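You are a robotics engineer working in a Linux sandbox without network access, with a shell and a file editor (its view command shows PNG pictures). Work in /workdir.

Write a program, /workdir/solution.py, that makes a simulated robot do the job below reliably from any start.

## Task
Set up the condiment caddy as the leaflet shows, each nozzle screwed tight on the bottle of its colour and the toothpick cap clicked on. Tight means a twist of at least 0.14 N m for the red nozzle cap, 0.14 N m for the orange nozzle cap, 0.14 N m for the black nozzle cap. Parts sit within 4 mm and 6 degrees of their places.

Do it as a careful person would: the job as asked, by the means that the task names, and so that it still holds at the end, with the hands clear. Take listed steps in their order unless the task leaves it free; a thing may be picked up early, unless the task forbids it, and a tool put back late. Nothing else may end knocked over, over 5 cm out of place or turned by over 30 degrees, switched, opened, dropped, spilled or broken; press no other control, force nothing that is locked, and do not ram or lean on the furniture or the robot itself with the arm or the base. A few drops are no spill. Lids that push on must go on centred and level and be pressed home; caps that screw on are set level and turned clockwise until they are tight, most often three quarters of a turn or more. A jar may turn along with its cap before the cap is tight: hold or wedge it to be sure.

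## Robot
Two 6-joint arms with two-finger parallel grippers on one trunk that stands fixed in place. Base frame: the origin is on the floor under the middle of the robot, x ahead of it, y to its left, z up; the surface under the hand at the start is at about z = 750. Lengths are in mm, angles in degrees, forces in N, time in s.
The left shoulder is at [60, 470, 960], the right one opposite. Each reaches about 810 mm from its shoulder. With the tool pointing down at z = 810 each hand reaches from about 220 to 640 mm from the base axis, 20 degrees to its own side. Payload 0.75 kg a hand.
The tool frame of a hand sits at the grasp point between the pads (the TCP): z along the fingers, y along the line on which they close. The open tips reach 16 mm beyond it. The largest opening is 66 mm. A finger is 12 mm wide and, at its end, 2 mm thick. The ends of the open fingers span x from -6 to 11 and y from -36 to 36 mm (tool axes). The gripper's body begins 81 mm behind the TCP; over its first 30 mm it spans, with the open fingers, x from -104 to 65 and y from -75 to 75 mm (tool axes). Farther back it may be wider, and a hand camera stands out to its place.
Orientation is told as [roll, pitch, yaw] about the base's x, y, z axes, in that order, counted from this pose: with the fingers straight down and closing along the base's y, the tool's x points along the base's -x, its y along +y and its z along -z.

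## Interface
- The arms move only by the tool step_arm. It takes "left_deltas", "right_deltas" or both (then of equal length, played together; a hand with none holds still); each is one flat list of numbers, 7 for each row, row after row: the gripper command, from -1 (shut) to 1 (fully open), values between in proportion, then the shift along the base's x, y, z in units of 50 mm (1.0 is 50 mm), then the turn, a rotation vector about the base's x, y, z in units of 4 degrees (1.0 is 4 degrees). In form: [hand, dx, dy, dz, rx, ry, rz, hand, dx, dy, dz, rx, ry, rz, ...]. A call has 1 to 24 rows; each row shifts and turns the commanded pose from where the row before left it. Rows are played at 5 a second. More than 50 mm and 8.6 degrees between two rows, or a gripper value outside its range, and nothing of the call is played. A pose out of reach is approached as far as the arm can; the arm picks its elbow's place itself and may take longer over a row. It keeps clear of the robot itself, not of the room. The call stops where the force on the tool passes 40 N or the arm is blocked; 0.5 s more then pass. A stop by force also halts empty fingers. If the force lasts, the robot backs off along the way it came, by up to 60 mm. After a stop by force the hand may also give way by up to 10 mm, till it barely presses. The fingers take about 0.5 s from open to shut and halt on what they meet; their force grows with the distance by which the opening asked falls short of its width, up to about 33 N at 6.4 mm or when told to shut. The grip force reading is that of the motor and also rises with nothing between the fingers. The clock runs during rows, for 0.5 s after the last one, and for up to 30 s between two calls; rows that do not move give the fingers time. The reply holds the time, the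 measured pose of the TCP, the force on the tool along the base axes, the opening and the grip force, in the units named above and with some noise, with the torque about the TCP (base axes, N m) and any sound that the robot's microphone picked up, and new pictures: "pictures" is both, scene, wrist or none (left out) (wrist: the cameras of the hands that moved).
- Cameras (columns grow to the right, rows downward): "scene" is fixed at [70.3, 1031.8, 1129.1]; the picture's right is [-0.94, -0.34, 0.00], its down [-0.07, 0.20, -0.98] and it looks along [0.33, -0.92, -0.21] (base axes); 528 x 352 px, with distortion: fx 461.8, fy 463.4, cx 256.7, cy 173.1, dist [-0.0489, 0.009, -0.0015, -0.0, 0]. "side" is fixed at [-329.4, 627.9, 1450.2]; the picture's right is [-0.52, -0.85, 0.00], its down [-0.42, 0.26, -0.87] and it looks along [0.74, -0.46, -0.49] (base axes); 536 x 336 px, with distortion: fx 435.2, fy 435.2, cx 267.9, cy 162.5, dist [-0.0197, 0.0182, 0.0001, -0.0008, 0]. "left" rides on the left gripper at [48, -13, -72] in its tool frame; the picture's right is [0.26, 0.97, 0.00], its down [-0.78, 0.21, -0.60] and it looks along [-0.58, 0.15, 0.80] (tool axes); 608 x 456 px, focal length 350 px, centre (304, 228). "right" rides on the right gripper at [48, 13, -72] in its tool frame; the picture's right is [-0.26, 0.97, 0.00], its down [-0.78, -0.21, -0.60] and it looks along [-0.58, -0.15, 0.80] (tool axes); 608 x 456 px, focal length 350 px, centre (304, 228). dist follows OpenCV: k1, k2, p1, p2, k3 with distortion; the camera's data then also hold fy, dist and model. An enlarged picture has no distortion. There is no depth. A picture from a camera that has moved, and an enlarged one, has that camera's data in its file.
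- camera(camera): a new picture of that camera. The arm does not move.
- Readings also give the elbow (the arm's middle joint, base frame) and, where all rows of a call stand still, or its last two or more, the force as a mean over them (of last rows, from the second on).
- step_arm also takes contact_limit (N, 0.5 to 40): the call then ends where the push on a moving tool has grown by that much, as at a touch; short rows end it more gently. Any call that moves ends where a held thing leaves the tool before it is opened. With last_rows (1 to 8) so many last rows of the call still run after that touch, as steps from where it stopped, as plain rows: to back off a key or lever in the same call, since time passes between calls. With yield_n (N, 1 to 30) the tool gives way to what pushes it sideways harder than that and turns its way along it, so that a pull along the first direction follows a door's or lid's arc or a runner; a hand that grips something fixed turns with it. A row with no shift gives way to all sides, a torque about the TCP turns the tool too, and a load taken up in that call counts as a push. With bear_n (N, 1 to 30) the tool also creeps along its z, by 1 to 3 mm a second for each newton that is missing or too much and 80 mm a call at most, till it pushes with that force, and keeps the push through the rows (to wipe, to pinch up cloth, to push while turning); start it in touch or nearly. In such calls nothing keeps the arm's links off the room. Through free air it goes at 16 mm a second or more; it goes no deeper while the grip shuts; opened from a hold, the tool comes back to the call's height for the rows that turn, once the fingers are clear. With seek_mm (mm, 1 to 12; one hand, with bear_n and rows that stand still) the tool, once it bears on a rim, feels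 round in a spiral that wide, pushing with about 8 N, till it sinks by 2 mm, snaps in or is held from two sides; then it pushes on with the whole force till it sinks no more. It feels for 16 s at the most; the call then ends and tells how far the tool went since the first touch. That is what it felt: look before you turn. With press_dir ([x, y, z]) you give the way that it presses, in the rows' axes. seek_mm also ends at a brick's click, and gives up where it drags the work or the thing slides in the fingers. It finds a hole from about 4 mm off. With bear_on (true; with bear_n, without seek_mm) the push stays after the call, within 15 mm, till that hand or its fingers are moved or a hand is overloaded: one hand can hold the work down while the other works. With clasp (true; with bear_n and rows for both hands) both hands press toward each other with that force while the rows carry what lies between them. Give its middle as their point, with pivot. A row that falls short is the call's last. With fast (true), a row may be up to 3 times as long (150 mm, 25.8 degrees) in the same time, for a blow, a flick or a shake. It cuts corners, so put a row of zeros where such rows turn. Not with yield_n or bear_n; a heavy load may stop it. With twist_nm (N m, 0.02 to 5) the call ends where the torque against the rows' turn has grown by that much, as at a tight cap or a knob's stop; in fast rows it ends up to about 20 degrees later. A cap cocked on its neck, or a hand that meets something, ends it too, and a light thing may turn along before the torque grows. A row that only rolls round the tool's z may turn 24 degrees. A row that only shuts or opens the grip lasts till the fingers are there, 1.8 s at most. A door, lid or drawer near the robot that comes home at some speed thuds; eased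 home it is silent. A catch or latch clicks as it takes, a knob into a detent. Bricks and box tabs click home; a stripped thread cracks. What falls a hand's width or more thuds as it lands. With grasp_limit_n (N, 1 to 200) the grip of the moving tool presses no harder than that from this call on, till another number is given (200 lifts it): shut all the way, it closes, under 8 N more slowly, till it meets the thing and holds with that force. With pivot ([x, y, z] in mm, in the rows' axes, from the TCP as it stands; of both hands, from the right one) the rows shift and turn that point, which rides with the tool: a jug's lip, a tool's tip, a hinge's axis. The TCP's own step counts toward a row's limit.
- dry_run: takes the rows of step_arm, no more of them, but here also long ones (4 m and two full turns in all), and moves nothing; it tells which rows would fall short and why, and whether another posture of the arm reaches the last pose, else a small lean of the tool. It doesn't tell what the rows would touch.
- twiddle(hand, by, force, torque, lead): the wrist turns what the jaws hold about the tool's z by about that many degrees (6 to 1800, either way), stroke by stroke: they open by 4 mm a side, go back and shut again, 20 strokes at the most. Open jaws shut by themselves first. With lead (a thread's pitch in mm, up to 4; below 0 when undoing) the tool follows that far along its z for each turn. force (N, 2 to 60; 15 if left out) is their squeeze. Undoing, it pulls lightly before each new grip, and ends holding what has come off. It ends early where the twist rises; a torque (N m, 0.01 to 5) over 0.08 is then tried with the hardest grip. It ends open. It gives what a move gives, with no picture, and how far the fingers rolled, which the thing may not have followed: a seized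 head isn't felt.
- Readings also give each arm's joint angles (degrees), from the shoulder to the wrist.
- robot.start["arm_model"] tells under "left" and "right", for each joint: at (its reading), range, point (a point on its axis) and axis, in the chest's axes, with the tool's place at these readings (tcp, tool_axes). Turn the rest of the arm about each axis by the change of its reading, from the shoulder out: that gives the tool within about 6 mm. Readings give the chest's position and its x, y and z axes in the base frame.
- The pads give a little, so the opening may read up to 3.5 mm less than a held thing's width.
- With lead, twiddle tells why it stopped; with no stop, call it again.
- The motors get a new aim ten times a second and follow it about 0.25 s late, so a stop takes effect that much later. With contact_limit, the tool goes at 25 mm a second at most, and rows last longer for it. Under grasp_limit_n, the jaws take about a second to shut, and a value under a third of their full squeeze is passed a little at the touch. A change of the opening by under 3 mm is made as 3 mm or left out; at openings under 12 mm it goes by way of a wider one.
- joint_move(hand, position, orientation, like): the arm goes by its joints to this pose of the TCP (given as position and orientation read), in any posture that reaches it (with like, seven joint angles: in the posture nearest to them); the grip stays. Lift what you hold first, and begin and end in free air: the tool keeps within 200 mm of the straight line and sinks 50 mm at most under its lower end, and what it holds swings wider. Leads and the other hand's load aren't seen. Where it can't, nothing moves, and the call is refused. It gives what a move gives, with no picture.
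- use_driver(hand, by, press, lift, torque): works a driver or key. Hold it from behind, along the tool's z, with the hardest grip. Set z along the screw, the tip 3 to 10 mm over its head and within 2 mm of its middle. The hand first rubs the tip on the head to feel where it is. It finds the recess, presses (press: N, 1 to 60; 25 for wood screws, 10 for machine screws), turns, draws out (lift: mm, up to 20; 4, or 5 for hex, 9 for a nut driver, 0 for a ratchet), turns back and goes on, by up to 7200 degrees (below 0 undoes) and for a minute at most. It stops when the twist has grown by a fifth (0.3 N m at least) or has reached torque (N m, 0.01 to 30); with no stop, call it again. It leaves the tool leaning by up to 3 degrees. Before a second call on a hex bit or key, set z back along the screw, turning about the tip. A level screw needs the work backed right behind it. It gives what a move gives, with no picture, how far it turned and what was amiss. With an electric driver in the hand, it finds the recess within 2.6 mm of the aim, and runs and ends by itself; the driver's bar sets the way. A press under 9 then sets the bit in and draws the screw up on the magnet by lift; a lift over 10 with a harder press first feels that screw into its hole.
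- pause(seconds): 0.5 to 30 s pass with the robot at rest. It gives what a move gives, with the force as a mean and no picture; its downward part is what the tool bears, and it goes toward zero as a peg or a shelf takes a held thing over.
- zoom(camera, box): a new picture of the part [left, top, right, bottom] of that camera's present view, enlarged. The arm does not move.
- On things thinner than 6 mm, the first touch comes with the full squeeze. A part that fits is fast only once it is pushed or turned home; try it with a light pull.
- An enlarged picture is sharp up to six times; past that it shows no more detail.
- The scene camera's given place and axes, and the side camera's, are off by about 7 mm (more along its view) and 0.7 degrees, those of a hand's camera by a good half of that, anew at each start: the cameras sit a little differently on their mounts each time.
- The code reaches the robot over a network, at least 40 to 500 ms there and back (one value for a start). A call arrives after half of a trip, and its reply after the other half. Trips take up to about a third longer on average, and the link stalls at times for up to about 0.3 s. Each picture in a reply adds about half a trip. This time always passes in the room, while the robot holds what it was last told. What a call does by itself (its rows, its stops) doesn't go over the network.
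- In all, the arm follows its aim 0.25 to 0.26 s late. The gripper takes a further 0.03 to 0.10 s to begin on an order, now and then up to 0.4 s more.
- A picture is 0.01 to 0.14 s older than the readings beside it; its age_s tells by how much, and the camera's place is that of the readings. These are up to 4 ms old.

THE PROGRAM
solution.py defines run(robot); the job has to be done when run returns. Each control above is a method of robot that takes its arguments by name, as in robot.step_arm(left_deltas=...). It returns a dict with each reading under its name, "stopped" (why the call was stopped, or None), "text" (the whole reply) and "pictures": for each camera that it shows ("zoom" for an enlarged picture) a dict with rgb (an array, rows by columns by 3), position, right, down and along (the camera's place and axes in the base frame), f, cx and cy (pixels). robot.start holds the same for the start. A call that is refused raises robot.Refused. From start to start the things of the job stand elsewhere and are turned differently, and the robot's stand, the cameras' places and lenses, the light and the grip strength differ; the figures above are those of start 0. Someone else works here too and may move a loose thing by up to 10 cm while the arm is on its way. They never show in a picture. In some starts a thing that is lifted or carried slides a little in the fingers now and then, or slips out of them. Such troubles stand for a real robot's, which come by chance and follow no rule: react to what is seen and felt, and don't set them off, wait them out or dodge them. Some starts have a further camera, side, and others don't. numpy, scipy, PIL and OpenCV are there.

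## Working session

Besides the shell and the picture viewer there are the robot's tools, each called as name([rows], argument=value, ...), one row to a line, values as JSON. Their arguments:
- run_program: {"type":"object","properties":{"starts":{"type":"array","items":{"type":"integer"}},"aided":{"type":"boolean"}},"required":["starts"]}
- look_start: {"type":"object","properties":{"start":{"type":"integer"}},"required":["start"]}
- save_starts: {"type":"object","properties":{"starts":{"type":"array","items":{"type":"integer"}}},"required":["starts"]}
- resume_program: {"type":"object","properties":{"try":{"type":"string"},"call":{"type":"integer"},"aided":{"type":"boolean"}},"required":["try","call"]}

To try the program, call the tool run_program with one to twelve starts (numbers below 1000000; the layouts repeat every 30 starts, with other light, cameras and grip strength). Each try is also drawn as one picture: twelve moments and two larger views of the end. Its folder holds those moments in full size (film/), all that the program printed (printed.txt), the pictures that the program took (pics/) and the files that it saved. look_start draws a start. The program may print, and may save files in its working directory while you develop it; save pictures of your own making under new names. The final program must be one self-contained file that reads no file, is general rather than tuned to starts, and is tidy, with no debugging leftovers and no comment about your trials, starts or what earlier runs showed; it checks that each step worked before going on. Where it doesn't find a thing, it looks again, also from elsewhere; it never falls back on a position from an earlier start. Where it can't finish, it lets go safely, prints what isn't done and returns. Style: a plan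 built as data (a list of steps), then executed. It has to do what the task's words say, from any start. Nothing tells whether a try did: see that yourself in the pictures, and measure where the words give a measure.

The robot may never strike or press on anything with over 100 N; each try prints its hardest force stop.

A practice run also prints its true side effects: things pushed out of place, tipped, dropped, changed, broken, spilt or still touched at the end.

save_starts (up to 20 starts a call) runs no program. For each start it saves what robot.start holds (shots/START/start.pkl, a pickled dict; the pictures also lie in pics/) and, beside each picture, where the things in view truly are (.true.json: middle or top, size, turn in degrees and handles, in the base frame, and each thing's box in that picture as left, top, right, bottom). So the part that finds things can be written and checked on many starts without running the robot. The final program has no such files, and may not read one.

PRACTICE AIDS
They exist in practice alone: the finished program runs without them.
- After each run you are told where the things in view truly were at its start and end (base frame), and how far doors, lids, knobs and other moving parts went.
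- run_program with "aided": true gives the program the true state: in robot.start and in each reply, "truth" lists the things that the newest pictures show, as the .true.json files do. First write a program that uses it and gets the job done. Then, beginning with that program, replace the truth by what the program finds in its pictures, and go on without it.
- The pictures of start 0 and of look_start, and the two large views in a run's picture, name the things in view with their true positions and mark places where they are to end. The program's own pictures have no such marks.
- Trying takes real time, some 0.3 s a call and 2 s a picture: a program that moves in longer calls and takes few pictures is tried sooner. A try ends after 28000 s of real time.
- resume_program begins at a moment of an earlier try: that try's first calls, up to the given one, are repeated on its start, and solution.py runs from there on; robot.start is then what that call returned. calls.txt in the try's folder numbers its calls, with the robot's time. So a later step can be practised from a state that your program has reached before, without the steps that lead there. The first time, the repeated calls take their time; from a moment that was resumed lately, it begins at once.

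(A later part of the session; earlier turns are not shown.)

```bash
cd /workdir; cat src/80_skills.py src/85_fasten.py src/90_job.py
```

```text
# ---------------------------------------------------------------- close looks

def sight(rig, views, thing, spread):
    """A thing's pose as close views show it; None if too little of it is in view."""
    others = rig.placed([thing])
    for widening in (1, 3):
        found = fit(views, thing.shape, thing.pose, spread * widening, others, worth=14)
        if found.amount < 20 and widening == 1:
            return None
        share, count = painted(views, thing, found.pose, others)
        if found.support > 0.27 + 0.03 * widening and (share > 0.1 or count < 0.5 or found.support > 0.5):
            return found.pose
    if not thing.confirmed:
        raise Lost(thing)
    return None


def sight_standing(rig, views, thing):
    """Looks at a thing that stands or lies; returns its pose as these views show it."""
    lean = (1.2 if thing.topple is None and not (thing.seated or lying(thing)) else 0.25) * DEG
    yaw = np.clip(2.5 / thing.shape.radius, 1 * DEG, 5 * DEG) * bool(thing.period or lying(thing))
    doubt = 0.5 if thing.seated else 1
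    T = sight(rig, views, thing, freedom(3 * doubt, 1.2 * doubt, lean, yaw * doubt))
    if T is None:
        return thing.pose
    turn = rotvec(T[:3, :3] @ thing.pose[:3, :3].T)[2]
    shift = (apply(T, thing.shape.middle) - thing.middle) * (1 - UP)
    rig.move(thing, shifted(turned(thing.pose, rz(turn), thing.middle), shift))
    return T


def sight_load(rig, views, arm):
    """Measures how a thing sits in the fingers."""
    thing, T, point = arm.load, arm.tool(), apply(arm.hold, arm.grasp.point)
    square = turned(arm.hold, swing(arm.hold[:3, :3] @ arm.grasp.tool[:3, 1], np.eye(3)[1]), point)
    thing.pose = T @ shifted(square, -point * [0, 1, 0])
    turns = T[:3, :3] * np.array([1, 3.5, 1]) * DEG
    swings = np.cross(turns.T, thing.middle - apply(thing.pose, arm.grasp.point)).T
    spread = np.block([[T[:3, :3] * [2, 0.7, 2], swings], [np.zeros((3, 3)), turns]])
    try:
        seen = sight(rig, views, thing, spread)
    except Lost:
        tries = [fit(views, thing.shape, turned(thing.pose, rot(T[:3, 1] * slip), T[:3, 3]), 2 * spread)
                 for slip in np.arange(-45, 46, 15) * DEG]
        best = max(tries, key=lambda found: found.support * min(found.amount, 40))
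        seen = best.pose if best.support > 0.4 else None
    thing.pose = thing.pose if seen is None else seen
    arm.hold = inverse(T) @ thing.pose


def distance(thing, A, B):
    """How far any part of a thing is from one pose to another."""
    return norm(apply(A, thing.shape.corners) - apply(thing.nearest(B, A), thing.shape.corners)).max()


def watch(rig, worker, thing):
    """Posts the other hand where it sees a thing from the side; returns it, or None."""
    arm = rig.other(worker)
    points = apply(thing.pose, thing.shape.skin[::1 + len(thing.shape.skin) // 24])
    blinds = Obstacles([*rig.room.items(), *rig.placed([thing])], worker.balls(worker.q, worker.opening))
    own = unit((worker.tool() @ worker.mount)[:3, 3] - thing.middle)

    def merit(q):
        eye = (arm.tool(q) @ arm.mount)[:3, 3]
        way = unit(eye - thing.middle)
        rays = points + np.linspace(0.04, 0.9, 16)[:, None, None] * (eye - points)
        seen = (blinds.gaps(rays.reshape(-1, 3)).reshape(16, -1) > 0).all(axis=0).mean()
        broadside = abs(way @ thing.pose[:3, 1]) if thing.period == np.pi else norm(way[:2])
        return (seen + 0.1) * (0.2 + broadside) * (0.2 + norm(np.cross(way, own)))

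    choices = viewpoints(rig, arm, thing.middle, (270, 400), 50, 1.25, 55) if arm.load is None else []
    for q in sorted(choices, key=merit)[:-4:-1]:
        if rig.route(arm, q):
            rig.travel(arm, q)
            rig.send(arm, [arm.command])
            return arm
    return None


def look_on(rig, arm, watcher, thing):
    """The view of a hand at work on a thing, and that of its watcher if it has one."""
    around = np.vstack([apply(T, thing.shape.corners) for T in (thing.pose, shifted(thing.goal, -45 * UP))])
    return [rig.snap(arm)] + ([rig.snap(watcher, around)] if watcher else [])


# ---------------------------------------------------------------- taking and leaving

def stand_off(rig, arm, T, distances=(90, 70, STANDOFF, 35, 20)):
    """The farthest clear pose straight behind a tool pose."""
    obstacles = rig.obstacles()
    for length in distances:
        back = shifted(T, -length * T[:3, 2])
        path = straight(arm, T, back, 20)
        if path and min(rig.gap(arm, q, obstacles, arm.grip) for q in path[len(path) // 2:]) > (
                8 if length > STANDOFF else -5):
            return back
    raise Trouble(f"the {arm.name} hand has no room")


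def close_in(rig, arm, thing, P, tool, sighting):
    """Brings open fingers onto a thing, looking at it on the way; None if it has moved.

    P is the thing's pose, in the one of its like turns to which the tool's pose refers.
    """
    expected = thing.pose
    relative = inverse(expected) @ P @ tool
    rig.travel(arm, arm.joints(stand_off(rig, arm, P @ tool), True))
    for length in (22, 0):
        rig.send(arm, [arm.command])
        rig.learn(arm)
        T = sighting(rig, [rig.snap(arm)], thing) @ relative
        if distance(thing, thing.pose, expected) > 9:
            return None
        if length and rig.glide(arm, shifted(T, -length * T[:3, 2]), 70, 1):
            raise Trouble(f"the {arm.name} hand met something near the {thing.name}")
    rig.settle(arm, T, -10 * T[:3, 2], 1.8)
    return T


def shut_on(rig, arm, thing, grasp, T):
    """Grips a thing with the tool near T, and notes how it sits in the fingers."""
    miss = apply(inverse(T), arm.tool()[:3, 3])
    rig.open(arm, 0, grasp_limit_n=200)
    if not arm.holds(grasp.width):
        raise Lost(thing)
    arm.load, arm.grasp, arm.hold = thing, grasp, shifted(inverse(grasp.tool), -miss * [1, 0, 1])
    thing.pose, thing.seated, thing.confirmed, thing.turned = arm.tool() @ arm.hold, False, False, 0


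def take(rig, thing, stance):
    """Picks a thing up."""
    arm, rise = stance.arm, lift_of(thing)
    park(rig, rig.other(arm))
    arm.grip = stance.opening
    T = close_in(rig, arm, thing, stance.pose, stance.grasp.tool, sight_standing)
    if T is not None:
        shut_on(rig, arm, thing, stance.grasp, T)
        rig.glide(arm, shifted(T, rise * UP), 60, 1)
        sight_load(rig, [rig.snap(arm)], arm)


def let_go(rig, arm, opening, pressing=True):
    """Opens the fingers without a jolt and draws them back."""
    arm.aim = arm.q if pressing else arm.aim
    arm.sense, arm.push = np.zeros(6), np.zeros(6)
    rig.play(arm, [arm.aim], 60)
    arm.load = None
    rig.open(arm, max(opening, arm.opening + 6))
    rig.glide(arm, stand_off(rig, arm, arm.tool(arm.aim), (STANDOFF, 35, 20, 10)), 60, 1)


def hover(rig, arm, T, rise):
    """Carries the load to above a tool pose."""
    park(rig, rig.other(arm))
    for height in (rise + 25, rise):
        q = arm.joints(shifted(T, height * UP), True)
        if q is not None:
            rig.travel(arm, q)
            return
    raise Trouble(f"the {arm.name} arm cannot reach")


def put(rig, thing, stance):
    """Sets a thing down on the table."""
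    arm = stance.arm
    hover(rig, arm, stance.tool, 25)
    rig.glide(arm, shifted(stance.tool, 14 * UP), 60, 2)
    rig.learn(arm)
    sight_load(rig, [rig.snap(arm)], arm)
    P = stance.tool @ arm.hold
    if stance.pose[2, 2] > 0.999:
        P = turned(P, swing(P[:3, 2], UP), P[:3, 3])
    rig.glide(arm, shifted(on_table(thing, P), -3.5 * UP) @ inverse(arm.hold), 25, 2)
    P = thing.pose
    if not lying(thing):
        P = turned(P, swing(P[:3, 2], UP), min(apply(P, thing.shape.corners), key=lambda point: point[2]))
    let_go(rig, arm, stance.opening)
    thing.pose = on_table(thing, P)
    sight_standing(rig, [rig.snap(arm)], thing)


def hand_over(rig, thing, stance):
    """Passes a thing to the other hand."""
    taker, giver = stance.arm, rig.other(stance.arm)
    park(rig, taker)
    q = giver.joints(stance.pose @ inverse(giver.hold), True)
    rig.travel(giver, q)
    rig.send(giver, [giver.command] * 2)
    sight_load(rig, [rig.snap(giver)], giver)

    def sighting(rig, views, thing):
        seen = sight(rig, views, thing, freedom(2.5, 2.5, 1.2 * DEG, 1.2 * DEG))
        return thing.pose if seen is None else seen

    taker.grip = stance.opening
    T = close_in(rig, taker, thing, thing.pose, stance.grasp.tool, sighting)
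    shut_on(rig, taker, thing, stance.grasp, T)
    let_go(rig, giver, giver.grasp.width + 22)
    park(rig, giver)
    sight_load(rig, [rig.snap(taker)], taker)


# ---------------------------------------------------------------- seating

def misfit(thing, base, T):
    """How far a pose is from the seat: sideways, upward, and as an angle."""
    local = inverse(base @ thing.seat) @ T
    return (norm(apply(local, thing.shape.middle)[:2]), local[2, 3],
            norm(rotvec(thing.nearest(local, np.eye(4))[:3, :3])))


def line_up(rig, arm, watcher, like):
    """Looks at the load and at its base; returns the tool pose that seats it."""
    thing = arm.load
    views = look_on(rig, arm, watcher, thing)
    sight_load(rig, views, arm)
    seat = sight_standing(rig, views, thing.base) @ thing.seat
    return thing.nearest(seat, like) @ inverse(arm.hold)


def height_over(arm, T):
    """How far the load is above where it would be with the tool at T."""
    return (arm.tool() @ arm.hold - T @ arm.hold)[2, 3]


def wiggle(rig, arm, T, reach, newtons=6):
    """Rubs the load round on what it rests on, over its seat, while pressing it down."""
    T = shifted(T, height_over(arm, T) * UP)
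    point, twist = (T @ arm.hold)[:3, 3], reach / 200 * bool(arm.load.period)
    path = []
    for k, a in enumerate(np.arange(1, 17) * np.pi / 4):
        radius = reach * np.sin(np.pi * (k + 1) / 16) ** 0.5
        ripple = turned(T, rz(twist * np.sin(1.5 * a)), point)
        path += [arm.joints(shifted(ripple, [radius * np.cos(a), radius * np.sin(a), 0]), True)]
    if all(q is not None for q in path):
        arm.bear(arm.hold[:3, 3], newtons)
        rig.send(arm, [arm.command_for(q) for q in path])
        arm.push = np.zeros(6)


def lower(rig, arm, T, height, reaches):
    """Lowers the load toward a height over its seat; tells whether it got near that."""
    rig.glide(arm, shifted(T, height * UP), 35, 1)
    for reach in (*reaches, None):
        if height_over(arm, T) < max(height + 4, 2):
            return True
        if reach:
            wiggle(rig, arm, T, reach)
    return False


def seat(rig, thing, stance):
    """Lowers a thing into its seat and leaves it there."""
    arm, depth, watcher, snaps = stance.arm, thing.depth, None, rig.snaps
    loosely = thing.shape is BUNDLE
    hover(rig, arm, stance.tool, depth + 25)
    T = stance.tool
    for attempt in range(6):
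        rig.glide(arm, shifted(T, (depth + 18) * UP), 60, 2)
        rig.learn(arm)
        if watcher is None and (attempt or thing.topple is None):
            watcher = watch(rig, arm, thing)
        T = line_up(rig, arm, watcher, stance.pose)
        if norm(T[:3, 3] - stance.tool[:3, 3]) > 25:
            raise Trouble(f"the {thing.name} or its seat has shifted")
        rig.settle(arm, shifted(T, (depth + 6) * UP), 10 * UP, thing.slack, arm.hold[:3, 3])
        if lower(rig, arm, T, max(depth - 8, -2), (1.5, 2.5, 3.5)) and depth > 8:
            lower(rig, arm, T, 2 if loosely else -2, (1.0, 2.0))
        T = line_up(rig, arm, watcher, stance.pose)
        aside, above, turn = misfit(thing, T @ arm.hold @ inverse(thing.seat), thing.pose)
        thing.fastened = thing.shape is JAR_CAP and rig.snaps > snaps
        if thing.fastened or (above < max(2.5, depth / 2 - 3) and aside < 3 + attempt / 2 + 4 * loosely
                              and turn < (4 + attempt / 2) * DEG):
            break
    else:
        rig.glide(arm, shifted(T, (depth + 18) * UP), 60)
        raise Trouble(f"the {thing.name} does not go in")
    if thing.shape is JAR_CAP and not thing.fastened:
        thing.fastened = press_home(rig, arm, arm.hold[:3, 3], (8, 12, 15, 18, 21))
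    if loosely:
        rig.settle(arm, shifted(T, UP), 6 * UP, 1.2, arm.hold[:3, 3])
    let_go(rig, arm, stance.opening, not loosely)
    thing.pose = shifted(thing.nearest(thing.goal, thing.pose), -thing.sink * thing.fastened * UP)
    if not loosely:
        check_seat(rig, look_on(rig, arm, watcher, thing), thing)
    if not thing.seated:
        check_seat(rig, views_around(rig, thing.middle, 3), thing)


def centre(rig, thing):
    """Moves a thing that stands loosely in its seat to the middle of it."""
    offset = (thing.goal - thing.pose)[:3, 3] * (1 - UP)
    found = stances(rig, thing, thing.pose, itertools.product(rig.arms, grasps_of(thing, False)), 10)
    if not found:
        raise Trouble(f"no way is found to take hold of the {thing.name}")
    stance = min(found.values(), key=lambda stance: stance.cost)
    arm, grasp = stance.arm, stance.grasp
    park(rig, rig.other(arm))
    arm.grip = stance.opening
    T = close_in(rig, arm, thing, stance.pose, grasp.tool, sight_standing)
    if T is not None:
        shut_on(rig, arm, thing, grasp, T)
        T = shifted(T @ inverse(arm.hold @ grasp.tool), offset + 2 * UP)
        rig.settle(arm, T, 6 * UP, 1.0, arm.hold[:3, 3])
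        let_go(rig, arm, stance.opening, False)
        thing.pose = thing.nearest(thing.goal, thing.pose)
        check_seat(rig, views_around(rig, thing.middle, 3), thing)


def check_seat(rig, views, thing):
    """Notes whether views show a thing in its seat."""
    base = sight_standing(rig, views, thing.base)
    T = sight(rig, views, thing, freedom(1.5, 2, 2 * DEG, 2 * DEG * bool(thing.period)))
    if T is None:
        T = base @ inverse(thing.base.pose) @ thing.pose
    aside, above, turn = misfit(thing, base, T)
    thing.seated = aside < (2.6 if thing.shape is BUNDLE else 3.3) and above < 3 and turn < 5 * DEG
    T = thing.base.pose @ inverse(base) @ T
    if above < 3 and turn < 5 * DEG:
        T = turned(T, swing(T[:3, 2], UP), apply(T, thing.shape.middle))
        T[2, 3] = np.clip(T[2, 3], thing.goal[2, 3] - thing.sink, thing.goal[2, 3])
    rig.move(thing, T)


# ---------------------------------------------------------------- pressing home and screwing tight

PITCH, THREAD = 4.0, 540  # mm for each turn, and degrees until a nozzle is down
SQUEEZE = 19  # N: fingers that grip no harder slip on a tight nozzle before its thread suffers
TIGHT = 0.18  # N m
PLAY = 6 * DEG  # how far a bottle is turned back to stand square in its pocket again


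def press_home(rig, arm, point, forces):
    """Presses straight down, harder and harder, with a point on the tool; tells whether it clicked."""
    arm.aim, snaps = arm.q, rig.snaps
    for newtons in forces:
        arm.bear(point, newtons)
        if rig.play(arm, [arm.aim], 25, 2) or rig.snaps > snaps:
            break
    return rig.snaps > snaps


def sight_cap(rig, views, cap):
    """Looks at a cap on its neck; returns its pose as these views show it."""
    base = sight_standing(rig, views, cap.base)
    T = sight(rig, views, cap, freedom(0.8, 1.5, 1.2 * DEG))
    if T is None:
        return cap.pose
    cap.pose = cap.base.pose @ inverse(base) @ T
    return T


def click(rig, cap):
    """Presses a cap that lies on its jar home with the fingertips."""
    top = cap.shape.high * UP
    pokes = [Grasp(pose(tool_axes(0, tilt * DEG), top) @ pose(p=(-PAD, 0, -TIP)), top, 0)
             for tilt in range(-60, 61, 10)]
    found = stances(rig, cap, cap.pose, itertools.product(rig.arms, pokes), 10, (0,))
    if not found:
        raise Trouble(f"no way is found to press the {cap.name}")
    stance = min(found.values(), key=lambda stance: stance.cost)
    park(rig, rig.other(stance.arm))
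    stance.arm.grip = 0
    if close_in(rig, stance.arm, cap, stance.pose, stance.grasp.tool, sight_cap) is not None:
        clicked = press_home(rig, stance.arm, (PAD, 0, TIP), (10, 16, 22, 27, 32))
        let_go(rig, stance.arm, 20)
        check_seat(rig, [rig.snap(stance.arm)], cap)
        cap.fastened = cap.seated and (clicked or misfit(cap, cap.base.pose, cap.pose)[1] < -cap.sink / 2)


def screw(rig, nozzle):
    """Turns a nozzle clockwise, stroke by stroke, until it is down and resists."""
    _, arm, tools = plan_strokes(rig, nozzle)
    if arm is None:
        raise Trouble(f"no way is found to turn the {nozzle.name}")
    planned, opening = nozzle.goal[:3, 3] - 3 * UP, nozzle.grips[0].width + 13

    def arc(T, steps, lead=0.0):
        path = [arm.joints(shifted(tool, T[:3, 3] - planned - k * lead * UP), True)
                for k, tool in enumerate(tools[:steps + 1])]
        if any(q is None for q in path):
            raise Trouble(f"the {arm.name} arm cannot reach")
        return path

    park(rig, rig.other(arm))
    arm.grip, most = opening, len(tools) - 1
    T = close_in(rig, arm, nozzle, np.eye(4), shifted(tools[-1], nozzle.pose[:3, 3] - planned), sight_cap)
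    if T is None:
        return
    rig.learn(arm, 0.6)
    near, far, T, steps, firm = arm.bias, arm.bias, nozzle.pose, most, 0
    for stroke in range(THREAD // (10 * most) + 7):
        if rig.play(arm, arc(T, steps)[::-1], 100, 2, bias=near):
            raise Trouble(f"the {arm.name} hand was stopped at the {nozzle.name}")
        rig.learn(arm, 0.6 if stroke else 1)
        T = sight_cap(rig, [rig.snap(arm)], nozzle)
        rig.settle(arm, arm.tool(arc(T, 0)[0]), -8 * tools[0][:3, 2], 1.6, tries=2)
        rig.open(arm, 0, grasp_limit_n=SQUEEZE)
        if not arm.holds(nozzle.grips[0].width):
            raise Lost(nozzle)
        near, left, before = arm.bias, THREAD - nozzle.turned, arm.tool()
        steps = int(np.clip(round(left / 10 + 2.5), 3, most))
        lead = PITCH / 360 * np.clip(left / steps, 0, 10)
        arm.bear((PAD, 0, 0), 2.5)
        resisted = rig.play(arm, arc(T, steps, lead)[1:], 100, 2,
                            bias=near + (far - near) * steps / most, twist_nm=TIGHT)
        turn = -rotvec(arm.tool()[:3, :3] @ before[:3, :3].T)[2] / DEG
        nozzle.turned, steps = nozzle.turned + turn, int(np.clip(round(turn / 10), 0, most))
        twisted(rig, arm, nozzle, resisted)
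        arm.push = np.zeros(6)
        T, nozzle.pose = (shifted(P, -lead * steps * UP) for P in (T, nozzle.pose))
        firm += nozzle.turned > THREAD + (-15 if resisted else 10)
        if (firm > 1 and resisted) or firm > 2:
            rig.glide(arm, turned(arm.tool(arm.aim), rz(PLAY), T[:3, 3]), 35, 1)
            break
        rig.open(arm, opening)
    let_go(rig, arm, opening)
    sight_cap(rig, [rig.snap(arm)], nozzle)
    nozzle.fastened = misfit(nozzle, nozzle.base.pose, nozzle.pose)[1] < -0.6 * nozzle.sink
    if not nozzle.fastened:
        nozzle.turned = THREAD * max(0, -misfit(nozzle, nozzle.base.pose, nozzle.pose)[1]) / nozzle.sink
        raise Trouble(f"the {nozzle.name} has not gone down")


def twisted(*a):
    pass


# ---------------------------------------------------------------- the job

PLAN = [  # the leaflet's steps; the things of one step may come in any order
    ("back row", ["pot", "cup", "tissue box"]),
    ("lid on the pot", ["lid"]),
    ("front row", ["red bottle", "orange bottle", "black bottle", "jar"]),
    ("nozzles screwed on", ["red nozzle", "orange nozzle", "black nozzle"]),
    ("cap clicked on", ["jar cap"]),
    ("handle in its slot", ["handle"]),
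    ("table number in the handle", ["card"]),
    ("chopsticks in the cup", ["chopsticks"])]


def withdraw(rig, arm):
    """Opens an empty hand and takes it up and away."""
    arm.load = None
    if arm.grip < arm.opening + 3:
        rig.open(arm, arm.opening + 14)
    for way in (-STANDOFF * arm.tool()[:3, 2], 60 * UP):
        T = shifted(arm.tool(arm.aim), way)
        if T[2, 3] < TABLE + 260 and straight(arm, arm.tool(arm.aim), T) and rig.glide(arm, T):
            return


def put_away(rig, arm):
    """Leaves what a hand holds on the table, standing or lying."""
    thing = arm.load
    grasp = Grasp(inverse(arm.hold), arm.grasp.point, arm.grasp.width)
    rests = [np.eye(4)] * (thing.topple is not None) + [
        rest for rest in (*thing.rests, *thing.falls) if rest[2, 2] < 0.7]
    for rest, spot in itertools.product(rests, free_spots(rig, thing, [arm], 6)):
        for yaw in np.arange(0, 360 if rest[2, 2] < 0.7 else 1, 30):
            stance = put_stance(rig, arm, thing, grasp, spot, rest, yaw * DEG)
            if stance:
                return put(rig, thing, stance)
    raise Trouble(f"no place is found to leave the {thing.name}")


def recover(rig, trouble, bumped):
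    """Gets ready to go on after something went wrong."""
    rig.unknown = NOT_YET_SEEN if rig.table is None else []
    for arm in rig.arms:
        arm.push = np.zeros(6)
        if arm.load is None or not arm.holds(arm.grasp.width):
            withdraw(rig, arm)
    if isinstance(trouble, Lost) and not rig.holder(trouble.thing):
        rig.forget(trouble.thing)
    if bumped:
        take_stock(rig)


def done(thing):
    return thing.seated and (thing.fastened or not thing.sink)


def advance(rig, thing):
    """Makes the next move toward having a thing in its seat, and fast there."""
    arm = rig.holder(thing)
    lost = [other for other in (thing.base.base, thing.base, thing) if other and other.pose is None]
    if lost:
        locate(rig, lost[0])
    elif thing.base.grips and not thing.base.seated:
        put_away(rig, arm) if arm else advance(rig, thing.base)
    elif thing.seated:
        (screw if thing.shape is NOZZLE else click)(rig, thing)
    elif arm is None and thing.shape is BUNDLE and distance(thing, thing.pose, thing.goal) < 8:
        centre(rig, thing)
    elif arm is None:
        take(rig, thing, plan_transfer(rig, thing)[2])
    else:
        kind, stance = plan_onward(rig, thing, arm)
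        {"seat": seat, "table": put, "hands": hand_over}[kind](rig, thing, stance)


def persist(rig, action, finished, patience=6):
    """Repeats an action until it has had its effect, recovering from troubles in between."""
    trouble, bumps, allowed = None, rig.bumps, rig.bumps + 3
    for _ in range(25):
        try:
            if trouble:
                bumped, bumps = rig.bumps > bumps, rig.bumps
                recover(rig, trouble, bumped)
            if finished() or patience == 0 or rig.bumps >= allowed:
                return
            trouble = None
            action()
        except Trouble as latest:
            print(f"Trouble: {latest}.")
            trouble, patience = latest, max(patience - 1, 0)


def free_hands(rig):
    for arm in rig.arms:
        persist(rig, lambda: put_away(rig, arm), lambda: arm.load is None, 2)


def inspect(rig, things):
    """Looks over the caddy for whether these things still are in their seats."""
    views = views_around(rig, rig.things["caddy"].middle + 70 * UP, 4, (260, 360))
    for thing in things:
        if thing.seated and thing.base.pose is not None:
            try:
                check_seat(rig, views, thing)
            except Lost as lost:
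                rig.forget(lost.thing)


def carry_out(rig, things):
    """Does one of the leaflet's steps."""
    things = [thing for thing in things if not done(thing)]
    if len(things) > 1 and all(thing.base.pose is not None and thing.pose is not None for thing in things):
        things = best_order(rig, things)
    for thing in things:
        if thing.base.seated or not thing.base.grips:
            persist(rig, lambda: advance(rig, thing), lambda: done(thing))
            free_hands(rig)


def run(robot):
    rig = Rig(robot)
    steps = [(name, [rig.things[thing] for thing in things]) for name, things in PLAN]
    parts = [thing for _, things in steps for thing in things]
    persist(rig, lambda: look_round(rig), lambda: rig.table is not None, 3)
    for _ in range(3 if rig.table is not None else 0):
        for _, things in steps:
            carry_out(rig, things)
        with contextlib.suppress(Trouble):
            inspect(rig, parts)
        if all(map(done, parts)):
            break
    for arm in rig.arms:
        with contextlib.suppress(Trouble):
            park(rig, arm)
    for name, things in steps:
        for thing in itertools.filterfalse(done, things):
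            print(f"Not done: {name} ({thing.name}).")
```

```bash
cd /workdir; cat dev/wrap.py dev/full.py dev/sm.py dev/v.py build.sh; cat solution.py; sed -n 1,60p dev/plan_test.py
```

```text
"""development wrapper: logs calls, truth against belief, checkpoints"""
import sol,exp,pickle,time,functools,traceback,sys
from exp import *
LOG=open('log.txt','w');S=type('S',(),{})();S.n=0;S.t=0;S.truth={};S.shots=[];S.rig=None;S.depth=0;S.views=[];S.k=0;S.age={};S.held=set()
def log(*a): print('%4d %5.0f'%(S.n,S.t),' '*S.depth,*a,file=LOG,flush=True)
class Spy:
    def __init__(s,robot): s.r=robot;s.start=robot.start;s.Refused=robot.Refused;S.truth.update({NAMES.get(o['name'],o['name']):o for o in robot.start.get('truth',[])})
    def __getattr__(s,name):
        f=getattr(s.r,name)
        def g(**k):
            r=f(**k);S.n+=1;S.t=r.get('time',S.t)
            S.fresh={NAMES.get(o['name'],o['name']):o for o in r.get('truth',[])}
            if S.rig: S.held|={a.load.name for a in S.rig.arms if a.load}
            for n,o in S.fresh.items():
                p=S.truth.get(n);S.age[n]=S.n
                if p and n not in S.held and (norm(np.subtract(o['centre'],p['centre']))>(2.5 if n=='caddy' else 5) or abs(o['tilt']-p['tilt'])>6): log('MOVED',n,p['centre'],p['tilt'],'->',o['centre'],o['tilt'])
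                if S.rig and n in S.rig.things and not S.rig.holder(S.rig.things[n]): S.held.discard(n)
            S.truth.update(S.fresh)
            extra=[l for l in r['text'].split('\n') if l and not l.startswith(('left_','right_','time','chest','truth','picture','new pic','stops so far','stopped in','left joints allow','right joints allow'))]
            if r.get('stopped') or (extra and name not in('camera','zoom')) or 'heard' in r['text']: log('!!',(r.get('stopped') or '')[:110],[e[:110] for e in extra])
            return r
        return g
def tp(n): return tpose(S.truth[n]) if n in S.truth else None
def rel(t):
    A,B=tp(t.base.name),tp(t.name)
    if A is None or B is None: return ''
    L=inverse(A@t.seat)@B;return 'true off seat %s tilt %.1f yaw %.1f'%(L[:3,3].round(1),S.truth[t.name]['tilt'],wrap(heading(L[:3,0]),t.period or 2*np.pi)/DEG)
def hook(name,after=None,before=None,owner=sol):
    f=getattr(owner,name)
    def g(*a,**k):
        if before: before(*a,**k)
        t0=time.process_time();S.depth+=1
        try: r=f(*a,**k)
        except Trouble as e: S.depth-=1;log(name,'raised',e);raise
        S.depth-=1
        if after: after(r,time.process_time()-t0,*a,**k)
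        return r
    setattr(owner,name,g)
def st(s): return '%s tilt %.0f z%.0f x%.0f op %.0f at %s'%(s.arm.name[0].upper(),s.grasp.tilt/DEG,s.grasp.point[2],s.grasp.point[0],s.opening,s.pose[:3,3].round())
def state(rig,arm):
    r=rig.reply;return 'miss %s F %s M %s op %.1f'%((arm.tool()[:3,3]-arm.tool(arm.aim)[:3,3]).round(1),r[arm.name+'_wrist_force'],r[arm.name+'_wrist_torque'],arm.opening)
def save_view(keep=0):
    while len(S.views)>keep:
        v=S.views.pop(0)
        if v.items: cv2.imwrite('v%03d.jpg'%v.k,overlay(v,v.items)[:,:,::-1],[1,88])
def install(deep=True):
    hook('plan_transfer',lambda r,dt,rig,t:log('PLAN',t.name,'%.1f'%r[0],st(r[2]),r[1],st(r[3]),'%.0fs'%dt))
    hook('plan_onward',lambda r,dt,rig,t,a:log('ONWARD',t.name,r[0],st(r[1]),'%.1f'%r[1].cost,'%.0fs'%dt))
    hook('recognise',lambda r,dt,rig,v,t,*a:log('recognise',t.name,r,r and t.middle.round(),'true',S.truth.get(t.name,{}).get('centre')) if not r or t.last_seen is not None else None)
    hook('locate',before=lambda rig,t:log('LOCATE',t.name))
    hook('recover',before=lambda rig,e,b:log('RECOVER',e,b))
    hook('check_seat',lambda r,dt,rig,v,t:log('CHECK',t.name,t.seated,np.round(np.array(misfit(t,t.base.pose,t.pose))/[1,1,DEG],1),rel(t)))
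    hook('shut_on',lambda r,dt,rig,a,t,g,T:log('shut',t.name,state(rig,a)))
    hook('settle',lambda r,dt,rig,a,*x,**k:log('settled',r.round(1)),owner=sol.Rig)
    hook('wiggle',lambda r,dt,rig,a,T,x:log('wiggled',x,'h %.1f'%height_over(a,T),state(rig,a)))
    hook('lower',lambda r,dt,rig,a,T,h,x:log('lowered',h,r,'h %.1f'%height_over(a,T),state(rig,a)))
    hook('line_up',lambda T,dt,rig,a,w,l:log('lined',np.round(np.array(misfit(a.load,T@a.hold@inverse(a.load.seat),a.load.pose))/[1,1,DEG],1),rel(a.load)))
    hook('watch',lambda r,dt,rig,a,t:log('watch',r and ((r.tool()@r.mount)[:3,3]-t.middle).round(),'%.1fs'%dt))
    hook('press_home',lambda r,dt,rig,a,p,f:log('pressed',r,state(rig,a)))
    hook('sight_cap',lambda r,dt,rig,v,t:log('cap',np.round(np.array(misfit(t,t.base.pose,t.pose))/[1,1,DEG],1),rel(t)))
    hook('plan_strokes',lambda r,dt,rig,t:log('STROKES',t.name,'%.1f'%r[0],r[1] and (r[1].name,len(r[2])*10-10,round(angle(r[2][0][:3,2],-UP)/DEG)),'%.1fs'%dt))
    hook('twisted',lambda r,dt,rig,a,t,k:log('twisted %.0f'%t.turned,k and k[16:75],'M6 %.2f'%(np.array(rig.reply[a.name+'_wrist_torque'])@a.reading[:3,2]/a.reading[2,2]),state(rig,a)))
    hook('let_go',before=lambda rig,a,*o:log('let go',state(rig,a)))
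    hook('play',lambda r,dt,rig,a,p,speed=80,*x,**k:log('play',speed,state(rig,a)) if speed<=25 else None,owner=sol.Rig)
    S.raw=[]
    def sent(r,dt,rig,a,cs,**k): S.rig=rig;S.raw.append(dict(n=S.n,arm=a.name,cmd=np.array([unchain(shifted(T,-a.shoulder)) for T in cs]),q=a.q,aim=a.aim,F=rig.reply[a.name+'_wrist_force']+rig.reply[a.name+'_wrist_torque'],load=a.load and a.load.name,stop=r,bias=a.bias,sense=a.sense))
    hook('send',sent,owner=sol.Rig)
    def snapped(v,dt,rig,arm,*a): save_view(4);S.k+=1;v.items=[];v.k=S.k;S.views.append(v)
    hook('snap',snapped,owner=sol.Rig)
    ofit=sol.fit;osight=sol.sight
    def sight(rig,views,t,spread):
        last=[]
        def fit(*a,**k): last.append(ofit(*a,**k));return last[-1]
        sol.fit=fit;old=t.pose
        try: return osight(rig,views,t,spread)
        finally:
            sol.fit=ofit;f=last[-1];tr=S.truth.get(t.name) if S.age.get(t.name,-9)>S.n-len(views)*3 else None
            for v in views:
                if hasattr(v,'items'): v.items.append((t.shape,f.pose))
            log('v'+','.join('%03d'%getattr(v,'k',0) for v in views),t.name,' '.join('%.2f/%d'%(x.support,x.amount) for x in last),'d',(apply(f.pose,t.shape.middle)-apply(old,t.shape.middle)).round(1),(rotvec(f.pose[:3,:3]@old[:3,:3].T)/DEG).round(1),'err',tr and (apply(f.pose,t.shape.middle*UP)-apply(getattr(rig,'fix',np.eye(4)),tr['centre'])).round(1))
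    sol.sight=sight
def checkpoint(rig,tag):
    keep=rig.robot,rig.reply;rig.robot=None;rig.reply={k:v for k,v in rig.reply.items() if k!='pictures'}
    shapes={id(v):k for k,v in vars(sol).items() if isinstance(v,sol.Shape)}
    class P(pickle.Pickler):
        def persistent_id(s,o): return shapes.get(id(o)) if isinstance(o,sol.Shape) else None
    P(open('ck_%d.pkl'%S.n,'wb')).dump((rig,S.truth));rig.robot,rig.reply=keep;log('CHECKPOINT',tag)
def restore(robot,run,n):
    class U(pickle.Unpickler):
        def persistent_load(s,k): return getattr(sol,k)
    rig,tr=U(open('/workdir/runs/%s/ck_%d.pkl'%(run,n),'rb')).load();S.truth=tr;rig.robot=Spy(robot);S.n=n
    new=catalogue()
    for a in rig.arms: a.straining=False
    rig.reply.setdefault('text','')
    for k,t in rig.things.items():
        for f in vars(new[k]):
            if f not in('pose','seated','last_seen','base','fastened','confirmed') or not hasattr(t,f): setattr(t,f,getattr(new[k],f))
    return rig
def quick(robot,run):
    """reuses a stored calibration and survey"""
    from dt import prep
    rig0,views,tr=prep(run);d=pickle.load(open(f'/workdir/runs/{run}/survey.pkl','rb'))
    rig=sol.Rig(Spy(robot));rig.fix=d['caddy']@inverse(d['truth']['caddy']);rig.table=rig0.table;rig.unknown=[]
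    for a,e,v in zip(rig.arms,d['errors'],(views[8],views[0])): a.set_errors(e);a.gain=v.gain
    for n,T in tr.items():
        if n!='card': rig.things[n].pose=T
    for n in('card','leaflet'): sol.recognise(rig,views,rig.things[n],rig.things[n].rests)
    return rig
def which(robot):
    p=np.array(robot.start['left_position']+robot.start['right_position'])
    return min(RUNS,key=lambda r:norm(p-np.array((lambda s:s['left_position']+s['right_position'])(pickle.load(open('/workdir/shots/%s/start.pkl'%r.split('start')[1],'rb'))))))
def guarded(f):
    def g(robot):
        t0=time.time()
        try: f(robot)
        except Exception: log(traceback.format_exc());print(traceback.format_exc()[-600:])
        pickle.dump(getattr(S,'raw',[]),open('raw.pkl','wb'))
        save_view();print('%d calls %.0f s sim %.0f s real %.0f s cpu'%(S.n,S.t,time.time()-t0,time.process_time()))
    return g
from wrap import *
def whole(robot,resume=None):
    install()
    def looked(r,dt,rig):
        out=[]
        for n,t in rig.things.items():
            if t.pose is None: out.append(n+' MISSING')
            elif n in S.truth:
                e=sol.distance(t,t.pose,getattr(rig,'fix',np.eye(4))@tp(n))
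                if e>4: out.append('%s off %.0f'%(n,e))
        log('LOOKED',rig.table[0],out,'%.0fs cpu'%dt);checkpoint(rig,'survey')
    def calibrated(r,dt,rig,*a):
        if 'caddy' in S.truth: rig.fix=rig.things['caddy'].pose@inverse(tp('caddy'))
        log('CALIBRATED',len(r),'%.0fs cpu'%dt,getattr(rig,'fix',np.eye(4))[:3,3].round(1),[(a.errors[:6]/DEG).round(1) for a in rig.arms])
    hook('look_round',looked);hook('calibrate',calibrated)
    hook('free_hands',lambda r,dt,rig:checkpoint(rig,''))
    hook('best_order',lambda r,dt,rig,ts:log('ORDER',[t.name for t in r],'%.0fs'%dt))
    hook('inspect',before=lambda rig,t:log('INSPECT'))
    hook('put_away',before=lambda rig,a:log('PUT AWAY'))
    hook('take_stock',before=lambda rig:log('STOCK'))
    if resume:
        rig=restore(robot,*resume);S.rig=rig;real=sol.Rig
        for k in('bumps','snaps'): setattr(rig,k,getattr(rig,k,0))
        sol.Rig=lambda r:rig
    sol.run(Spy(robot))
"""summary of a run's logs"""
import sys,re,glob
for d in sorted(glob.glob('/workdir/runs/%s_start*'%sys.argv[1]),key=lambda d:int(d.split('start')[1])):
    if len(sys.argv)>2 and d.split('start')[1] not in sys.argv[2:]: continue
    print('==',d.split('/')[-1]);L=open(d+'/log.txt').read().split('\n');last=None;n=0
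    cur=None;lined=wig=0
    for l in L:
        m=re.match(r' *(\d+) +(\d+) +(.*)',l)
        if not m:
            if l: print(l[:150])
            continue
        k,t,s=m.groups()
        if s.startswith('lined'): lined+=1
        if s.startswith('wiggled'): wig+=1
        if s.startswith('CHECK '):
            if lined>2 or wig>1 or 'False' in s: print(k,'lined',lined,'wig',wig,s[6:110])
            lined=wig=0
        if s.startswith(('MOVED','RECOVER','!!','LOCATE','PUT AWAY','STOCK','NUDGE')) and 'twist' not in s and 'snap' not in s:
            key=s[:40]
            if key!=last and n<14: print(k,s[:130]);n+=1
            last=key
import sys,cv2,numpy as np
sys.path.insert(0,'/workdir/dev')
from mont import mont
run=sys.argv[1];ks=sys.argv[2:]
ims=[cv2.resize(cv2.imread(f'/workdir/runs/{run}/v{int(k):03d}.jpg'),(608,456))[:,:,::-1] for k in ks]
mont(ims,cols=2 if len(ks)<=4 else 3,scale=1 if len(ks)<=4 else .8,labels=ks)
#!/bin/bash
# concatenates src/*.py into dev/sol.py; "build.sh final" also writes solution.py
cd /workdir; cat src/*.py > dev/sol.py
[ "$1" = final ] && cp dev/sol.py solution.py
exit 0
import sys;sys.path.insert(0,'/workdir/dev')
from full import *
@guarded
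def run(robot):
    whole(robot)
from exp import *
import json,re,types
def layout(s):
    txt=open('/workdir/dev/lay.txt').read().split('== ')[s+1];out={}
    for m in re.finditer(r'^\s+([a-z ]+?)\s+(\[.*?\]) (\[.*?\]) (\S+) (\d+)',txt,re.M):
        o=dict(name=m[1],centre=json.loads(m[2]),yaw=float(m[4]),tilt=float(m[5]));out[NAMES[m[1]]]=tpose(o)
    return out
def spots(rig):
    pts=np.vstack([apply(t.pose,t.shape.skin)[:,:2] for t in rig.things.values() if t.pose is not None and t.name!='leaflet']);eq=ConvexHull(pts).equations
    g=box(np.arange(200,720,10),np.arange(-560,520,10),[TABLE]);return g[(g[:,:2]@eq[:,:2].T+eq[:,2]).max(1)<-5]
def make(s):
    rig=Rig(types.SimpleNamespace(start=pickle.load(open(f'/workdir/shots/{s}/start.pkl','rb'))))
    for n,T in layout(s).items(): rig.things[n].pose=T
    th=rig.things;rig.room[RACK]=th['handle'].pose@pose(p=(0,0,-8));c=th['caddy'].pose[:2,3]-(245,495);rig.table=c,c+TABLE_SIZE;rig.unknown=[];rig.room[WALL]=pose(p=(0,min(-600,c[1]),0))
    x=max([630]+[apply(t.pose,t.shape.skin)[:,0].max()+20 for t in th.values() if t.pose is not None and t.pose[1,3]<0])
    th['leaflet'].pose=pose(rz(-90*DEG)@LEAFLET_LEAN,(x+15,c[1]+340,752));rig.room[LEAFLET_STAND]=th['leaflet'].pose@inverse(pose(LEAFLET_LEAN));return rig
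def far(t): return -min(norm((t.goal[:3,3]-a.shoulder)[:2]) for a in RIG.arms)
if __name__=='__main__':
  for s in map(int,sys.argv[1:]):
    RIG=rig=make(s);th=rig.things;t0=time.time();out=[]
    col=('red','orange','black')
    for group in(['pot','cup','tissue box'],['lid'],[c+' bottle' for c in col]+['jar'],[c+' nozzle' for c in col],['jar cap'],['handle'],['card'],['chopsticks']):
      for t in best_order(rig,[th[n] for n in group]):
        txt=t.name.replace('bottle','B').replace('nozzle','N').replace('orange ','o').replace('black ','k').replace('red ','r').replace('tissue box','tis').replace('chopsticks','chop')+':'
        try:
          for i in range(5):
            c,kind,a,b=plan_transfer(rig,t);txt+='%s%d%s%.0f '%(a.arm.name[0].upper(),round(a.grasp.tilt/DEG),{'seat':'=','table':'_','hands':'>'}[kind],c)
            if kind!='table':break
            t.pose=b.pose if b.pose[2,2]<.7 else pose(rz(heading(b.pose[:3,0])),[*b.pose[:2,3],750])
          t.pose=t.goal;t.seated=True
          if 'nozzle' in t.name:
            c,arm,tools=plan_strokes(rig,t);txt+='@%s%d/%d/%.0f '%(arm.name[0].upper(),round(angle(tools[0][:3,2],-UP)/DEG),10*len(tools)-10,c);t.pose=shifted(t.goal,-6*UP)
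        except Trouble as e: txt+='FAIL('+str(e)[16:21]+') ';t.pose=t.goal
        if not re.fullmatch(r'[^:]*:[LR]-?\d+=[0-3] ',txt): out.append(txt)
    print(s,'%ds'%(time.time()-t0),'|'.join(out),flush=True)
```

```bash
cd /workdir; for s in 1 12 4; do echo == $s; grep -n -E "twisted|  cap |let go" runs/025_start$s/log.txt | awk '/twisted 5[3-9]|twisted 6/{p=3} p>0{print substr($0,1,170); p--}' | head -24; done
```

```text
== 1
239: 337   578  twisted 539  (left hand): the torque grew by the amount asked; the comm M6 -0.03 miss [0. 0. 0.] F [-4.0, 5.3, -1.6] M [-0.21, -0.18, -0.03] op 32.2
242: 340   582  cap [ 0.3 -5.   0.5] true off seat [ 0.  0. -6.] tilt 0.0 yaw 24.0
245: 347   593  twisted 548  (left hand): the torque grew by the amount asked; the comm M6 0.03 miss [0. 0. 0.] F [-7.8, 10.2, -4.5] M [-0.28, -0.17, 0.0] op 33.1
246: 348   595  let go miss [ 2.2 -2.4 -0.1] F [10.0, -12.2, 6.1] M [0.33, 0.26, -0.21] op 33.1
249: 352   599  cap [ 0.3 -5.6  0.3] true off seat [ 0.  0. -6.] tilt 0.0 yaw 17.0
303: 419   731  twisted 542 0 (right hand): the torque grew by the amount asked; the co M6 -0.00 miss [0. 0. 0.] F [6.3, 7.3, 3.8] M [-0.39, 0.1, -0.03] op 33.1
306: 422   735  cap [ 0.1 -5.2  0.4] true off seat [ 0.  0. -6.] tilt 0.0 yaw -8.0
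309: 429   746  twisted 560  (right hand): the torque grew by the amount asked; the com M6 0.04 miss [0. 0. 0.] F [-12.3, -11.6, -2.9] M [0.07, -0.25, 0.0] op 32.5
310: 430   748  let go miss [ 0.8 -0.  -0.9] F [-10.7, -12.2, -1.7] M [0.24, -0.09, -0.1] op 32.2
313: 434   752  cap [ 1.6 -6.1  0.7] true off seat [ 0.  0. -6.] tilt 0.0 yaw -11.0
367: 504   890  twisted 548 1 (right hand): the torque grew by the amount asked; the co M6 0.02 miss [0. 0. 0.] F [-7.3, -6.8, -0.4] M [0.18, -0.29, 0.02] op 31.9
370: 507   894  cap [ 0.2 -5.6  0.6] true off seat [ 0.  0. -6.] tilt 0.0 yaw -121.0
373: 510   898  twisted 549  (right hand): the torque grew by the amount asked; the com M6 0.01 miss [0. 0. 0.] F [-8.4, -7.7, 0.5] M [0.26, -0.23, 0.0] op 33.1
374: 511   900  let go miss [-0.2  0.4  0.1] F [12.5, 12.9, 0.5] M [-0.15, 0.17, -0.16] op 33.0
377: 515   904  cap [ 1.8 -6.7  0.7] true off seat [ 0.  0. -6.] tilt 0.0 yaw -122.0
== 12
262: 402   618  twisted 568 4 (right hand): the torque grew by the amount asked; the co M6 0.06 miss [0. 0. 0.] F [1.2, 1.8, 0.7] M [-0.22, 0.08, 0.07] op 31.8
265: 405   622  cap [ 0.1 -5.5  0.6] true off seat [ 0.  0. -6.] tilt 0.0 yaw -28.0
268: 412   632  twisted 572  (right hand): the torque grew by the amount asked; the com M6 -0.01 miss [0. 0. 0.] F [2.9, 2.4, 1.6] M [-0.15, 0.21, 0.0] op 32.2
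269: 413   633  let go miss [-1.3  0.5 -0.2] F [8.2, 9.0, 0.5] M [-0.29, 0.47, -0.2] op 32.1
272: 417   637  cap [ 0.2 -5.   0.7] true off seat [ 0.  0. -6.] tilt 0.0 yaw -29.0
326: 478   751  twisted 541  (right hand): the torque grew by the amount asked; the com M6 0.04 miss [0. 0. 0.] F [1.8, 2.5, 0.2] M [-0.2, 0.15, 0.01] op 33.1
329: 481   755  cap [ 1.5 -4.8  0.1] true off seat [ 0.  0. -6.] tilt 0.0 yaw -54.0
333: 488   765  twisted 559  (right hand): the torque grew by the amount asked; the com M6 0.06 miss [0. 0. 0.] F [-11.4, -8.1, -2.4] M [0.08, -0.29, -0.08] op 31.7
334: 489   767  let go miss [-0.6 -0.4 -1.4] F [-12.2, -7.5, -1.8] M [0.03, -0.19, -0.05] op 31.7
338: 493   770  cap [ 1.  -5.   0.2] true off seat [ 0.  0. -6.] tilt 0.0 yaw -59.0
392: 563   893  twisted 546 0 (right hand): the torque grew by the amount asked; the co M6 -0.03 miss [0. 0. 0.] F [-6.4, -5.4, 0.1] M [0.04, -0.29, -0.05] op 33.0
395: 566   897  cap [ 0.  -5.1  0.5] true off seat [ 0.  0. -6.] tilt 0.0 yaw 157.0
398: 573   907  twisted 554  (right hand): the torque grew by the amount asked; the com M6 -0.10 miss [0. 0. 0.] F [7.7, 6.2, 3.0] M [-0.16, 0.21, -0.08] op 31.7
399: 574   908  let go miss [-1.1  0.   0.4] F [14.0, 13.2, 1.3] M [-0.16, 0.31, -0.19] op 31.7
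402: 578   912  cap [ 1.4 -6.1  0.7] true off seat [ 0.  0. -6.] tilt 0.0 yaw 151.0
== 4
248: 362   687  twisted 548 None M6 0.27 miss [ 0.4  0.2 -0.3] F [-13.4, 9.9, 1.1] M [-0.2, -0.33, 0.47] op 32.9
251: 365   692  cap [ 1.  -5.1  1.1] true off seat [ 0.  0. -6.] tilt 0.0 yaw 43.0
253: 372   705  twisted 577 None M6 0.05 miss [-0.2  1.2 -0.6] F [6.5, -9.5, -2.1] M [0.34, -0.05, 0.24] op 32.5
256: 375   709  cap [ 1.  -5.   1.3] true off seat [ 0.  0. -6.] tilt 0.0 yaw 43.0
258: 378   716  twisted 608 None M6 0.27 miss [-0.1  0.7 -0.1] F [4.9, -6.2, -3.9] M [-0.18, -0.09, 0.2] op 32.1
261: 381   720  cap [ 1.  -5.1  1.4] true off seat [ 0.  0. -6.] tilt 0.0 yaw 43.0
264: 384   725  twisted 610  (left hand): the torque grew by the amount asked; the comm M6 0.08 miss [0. 0. 0.] F [-7.3, 12.0, -1.8] M [-0.16, -0.03, -0.02] op 33.1
266: 385   727  let go miss [ 2.9 -4.3  2.9] F [-10.8, 17.7, -2.9] M [-0.18, -0.06, -0.36] op 33.1
273: 389   731  cap [ 1.6 -6.6  0.7] true off seat [ 0.  0. -6.] tilt 0.0 yaw 44.0
326: 458   881  twisted 567 None M6 0.19 miss [-1.3  5.5 -2.9] F [-10.4, 7.7, 0.0] M [-0.03, -0.38, 0.31] op 31.7
329: 461   886  cap [ 1.7 -5.8  0.3] true off seat [ 0.  0. -6.] tilt 0.0 yaw 15.0
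332: 464   892  twisted 585  (left hand): the torque grew by the amount asked; the comm M6 0.08 miss [0. 0. 0.] F [-7.0, 7.6, 0.3] M [-0.36, -0.17, -0.06] op 31.7
333: 465   894  let go miss [0.4 0.7 0. ] F [-9.4, 11.1, 0.2] M [-0.22, -0.22, -0.13] op 31.7
336: 469   899  cap [ 0.8 -4.9  0.1] true off seat [ 0.  0. -6.] tilt 0.0 yaw 14.0
403: 560  1092  twisted 546 0 (right hand): the torque grew by the amount asked; the co M6 -0.04 miss [0. 0. 0.] F [6.8, 7.5, 3.4] M [-0.36, 0.2, -0.07] op 31.7
406: 563  1096  cap [ 0.4 -5.2  0.3] true off seat [ 0.  0. -6.] tilt 0.0 yaw 1.0
409: 566  1102  twisted 551  (right hand): the torque grew by the amount asked; the com M6 0.07 miss [0. 0. 0.] F [-11.9, -10.9, -0.1] M [0.03, -0.26, 0.0] op 33.1
410: 567  1104  let go miss [ 1.6  2.  -0.8] F [-14.8, -12.1, 0.2] M [0.0, -0.13, -0.19] op 33.1
414: 571  1109  cap [ 1.1 -7.1  0.9] true off seat [ 0.  0. -6.] tilt 0.0 yaw -2.0
```

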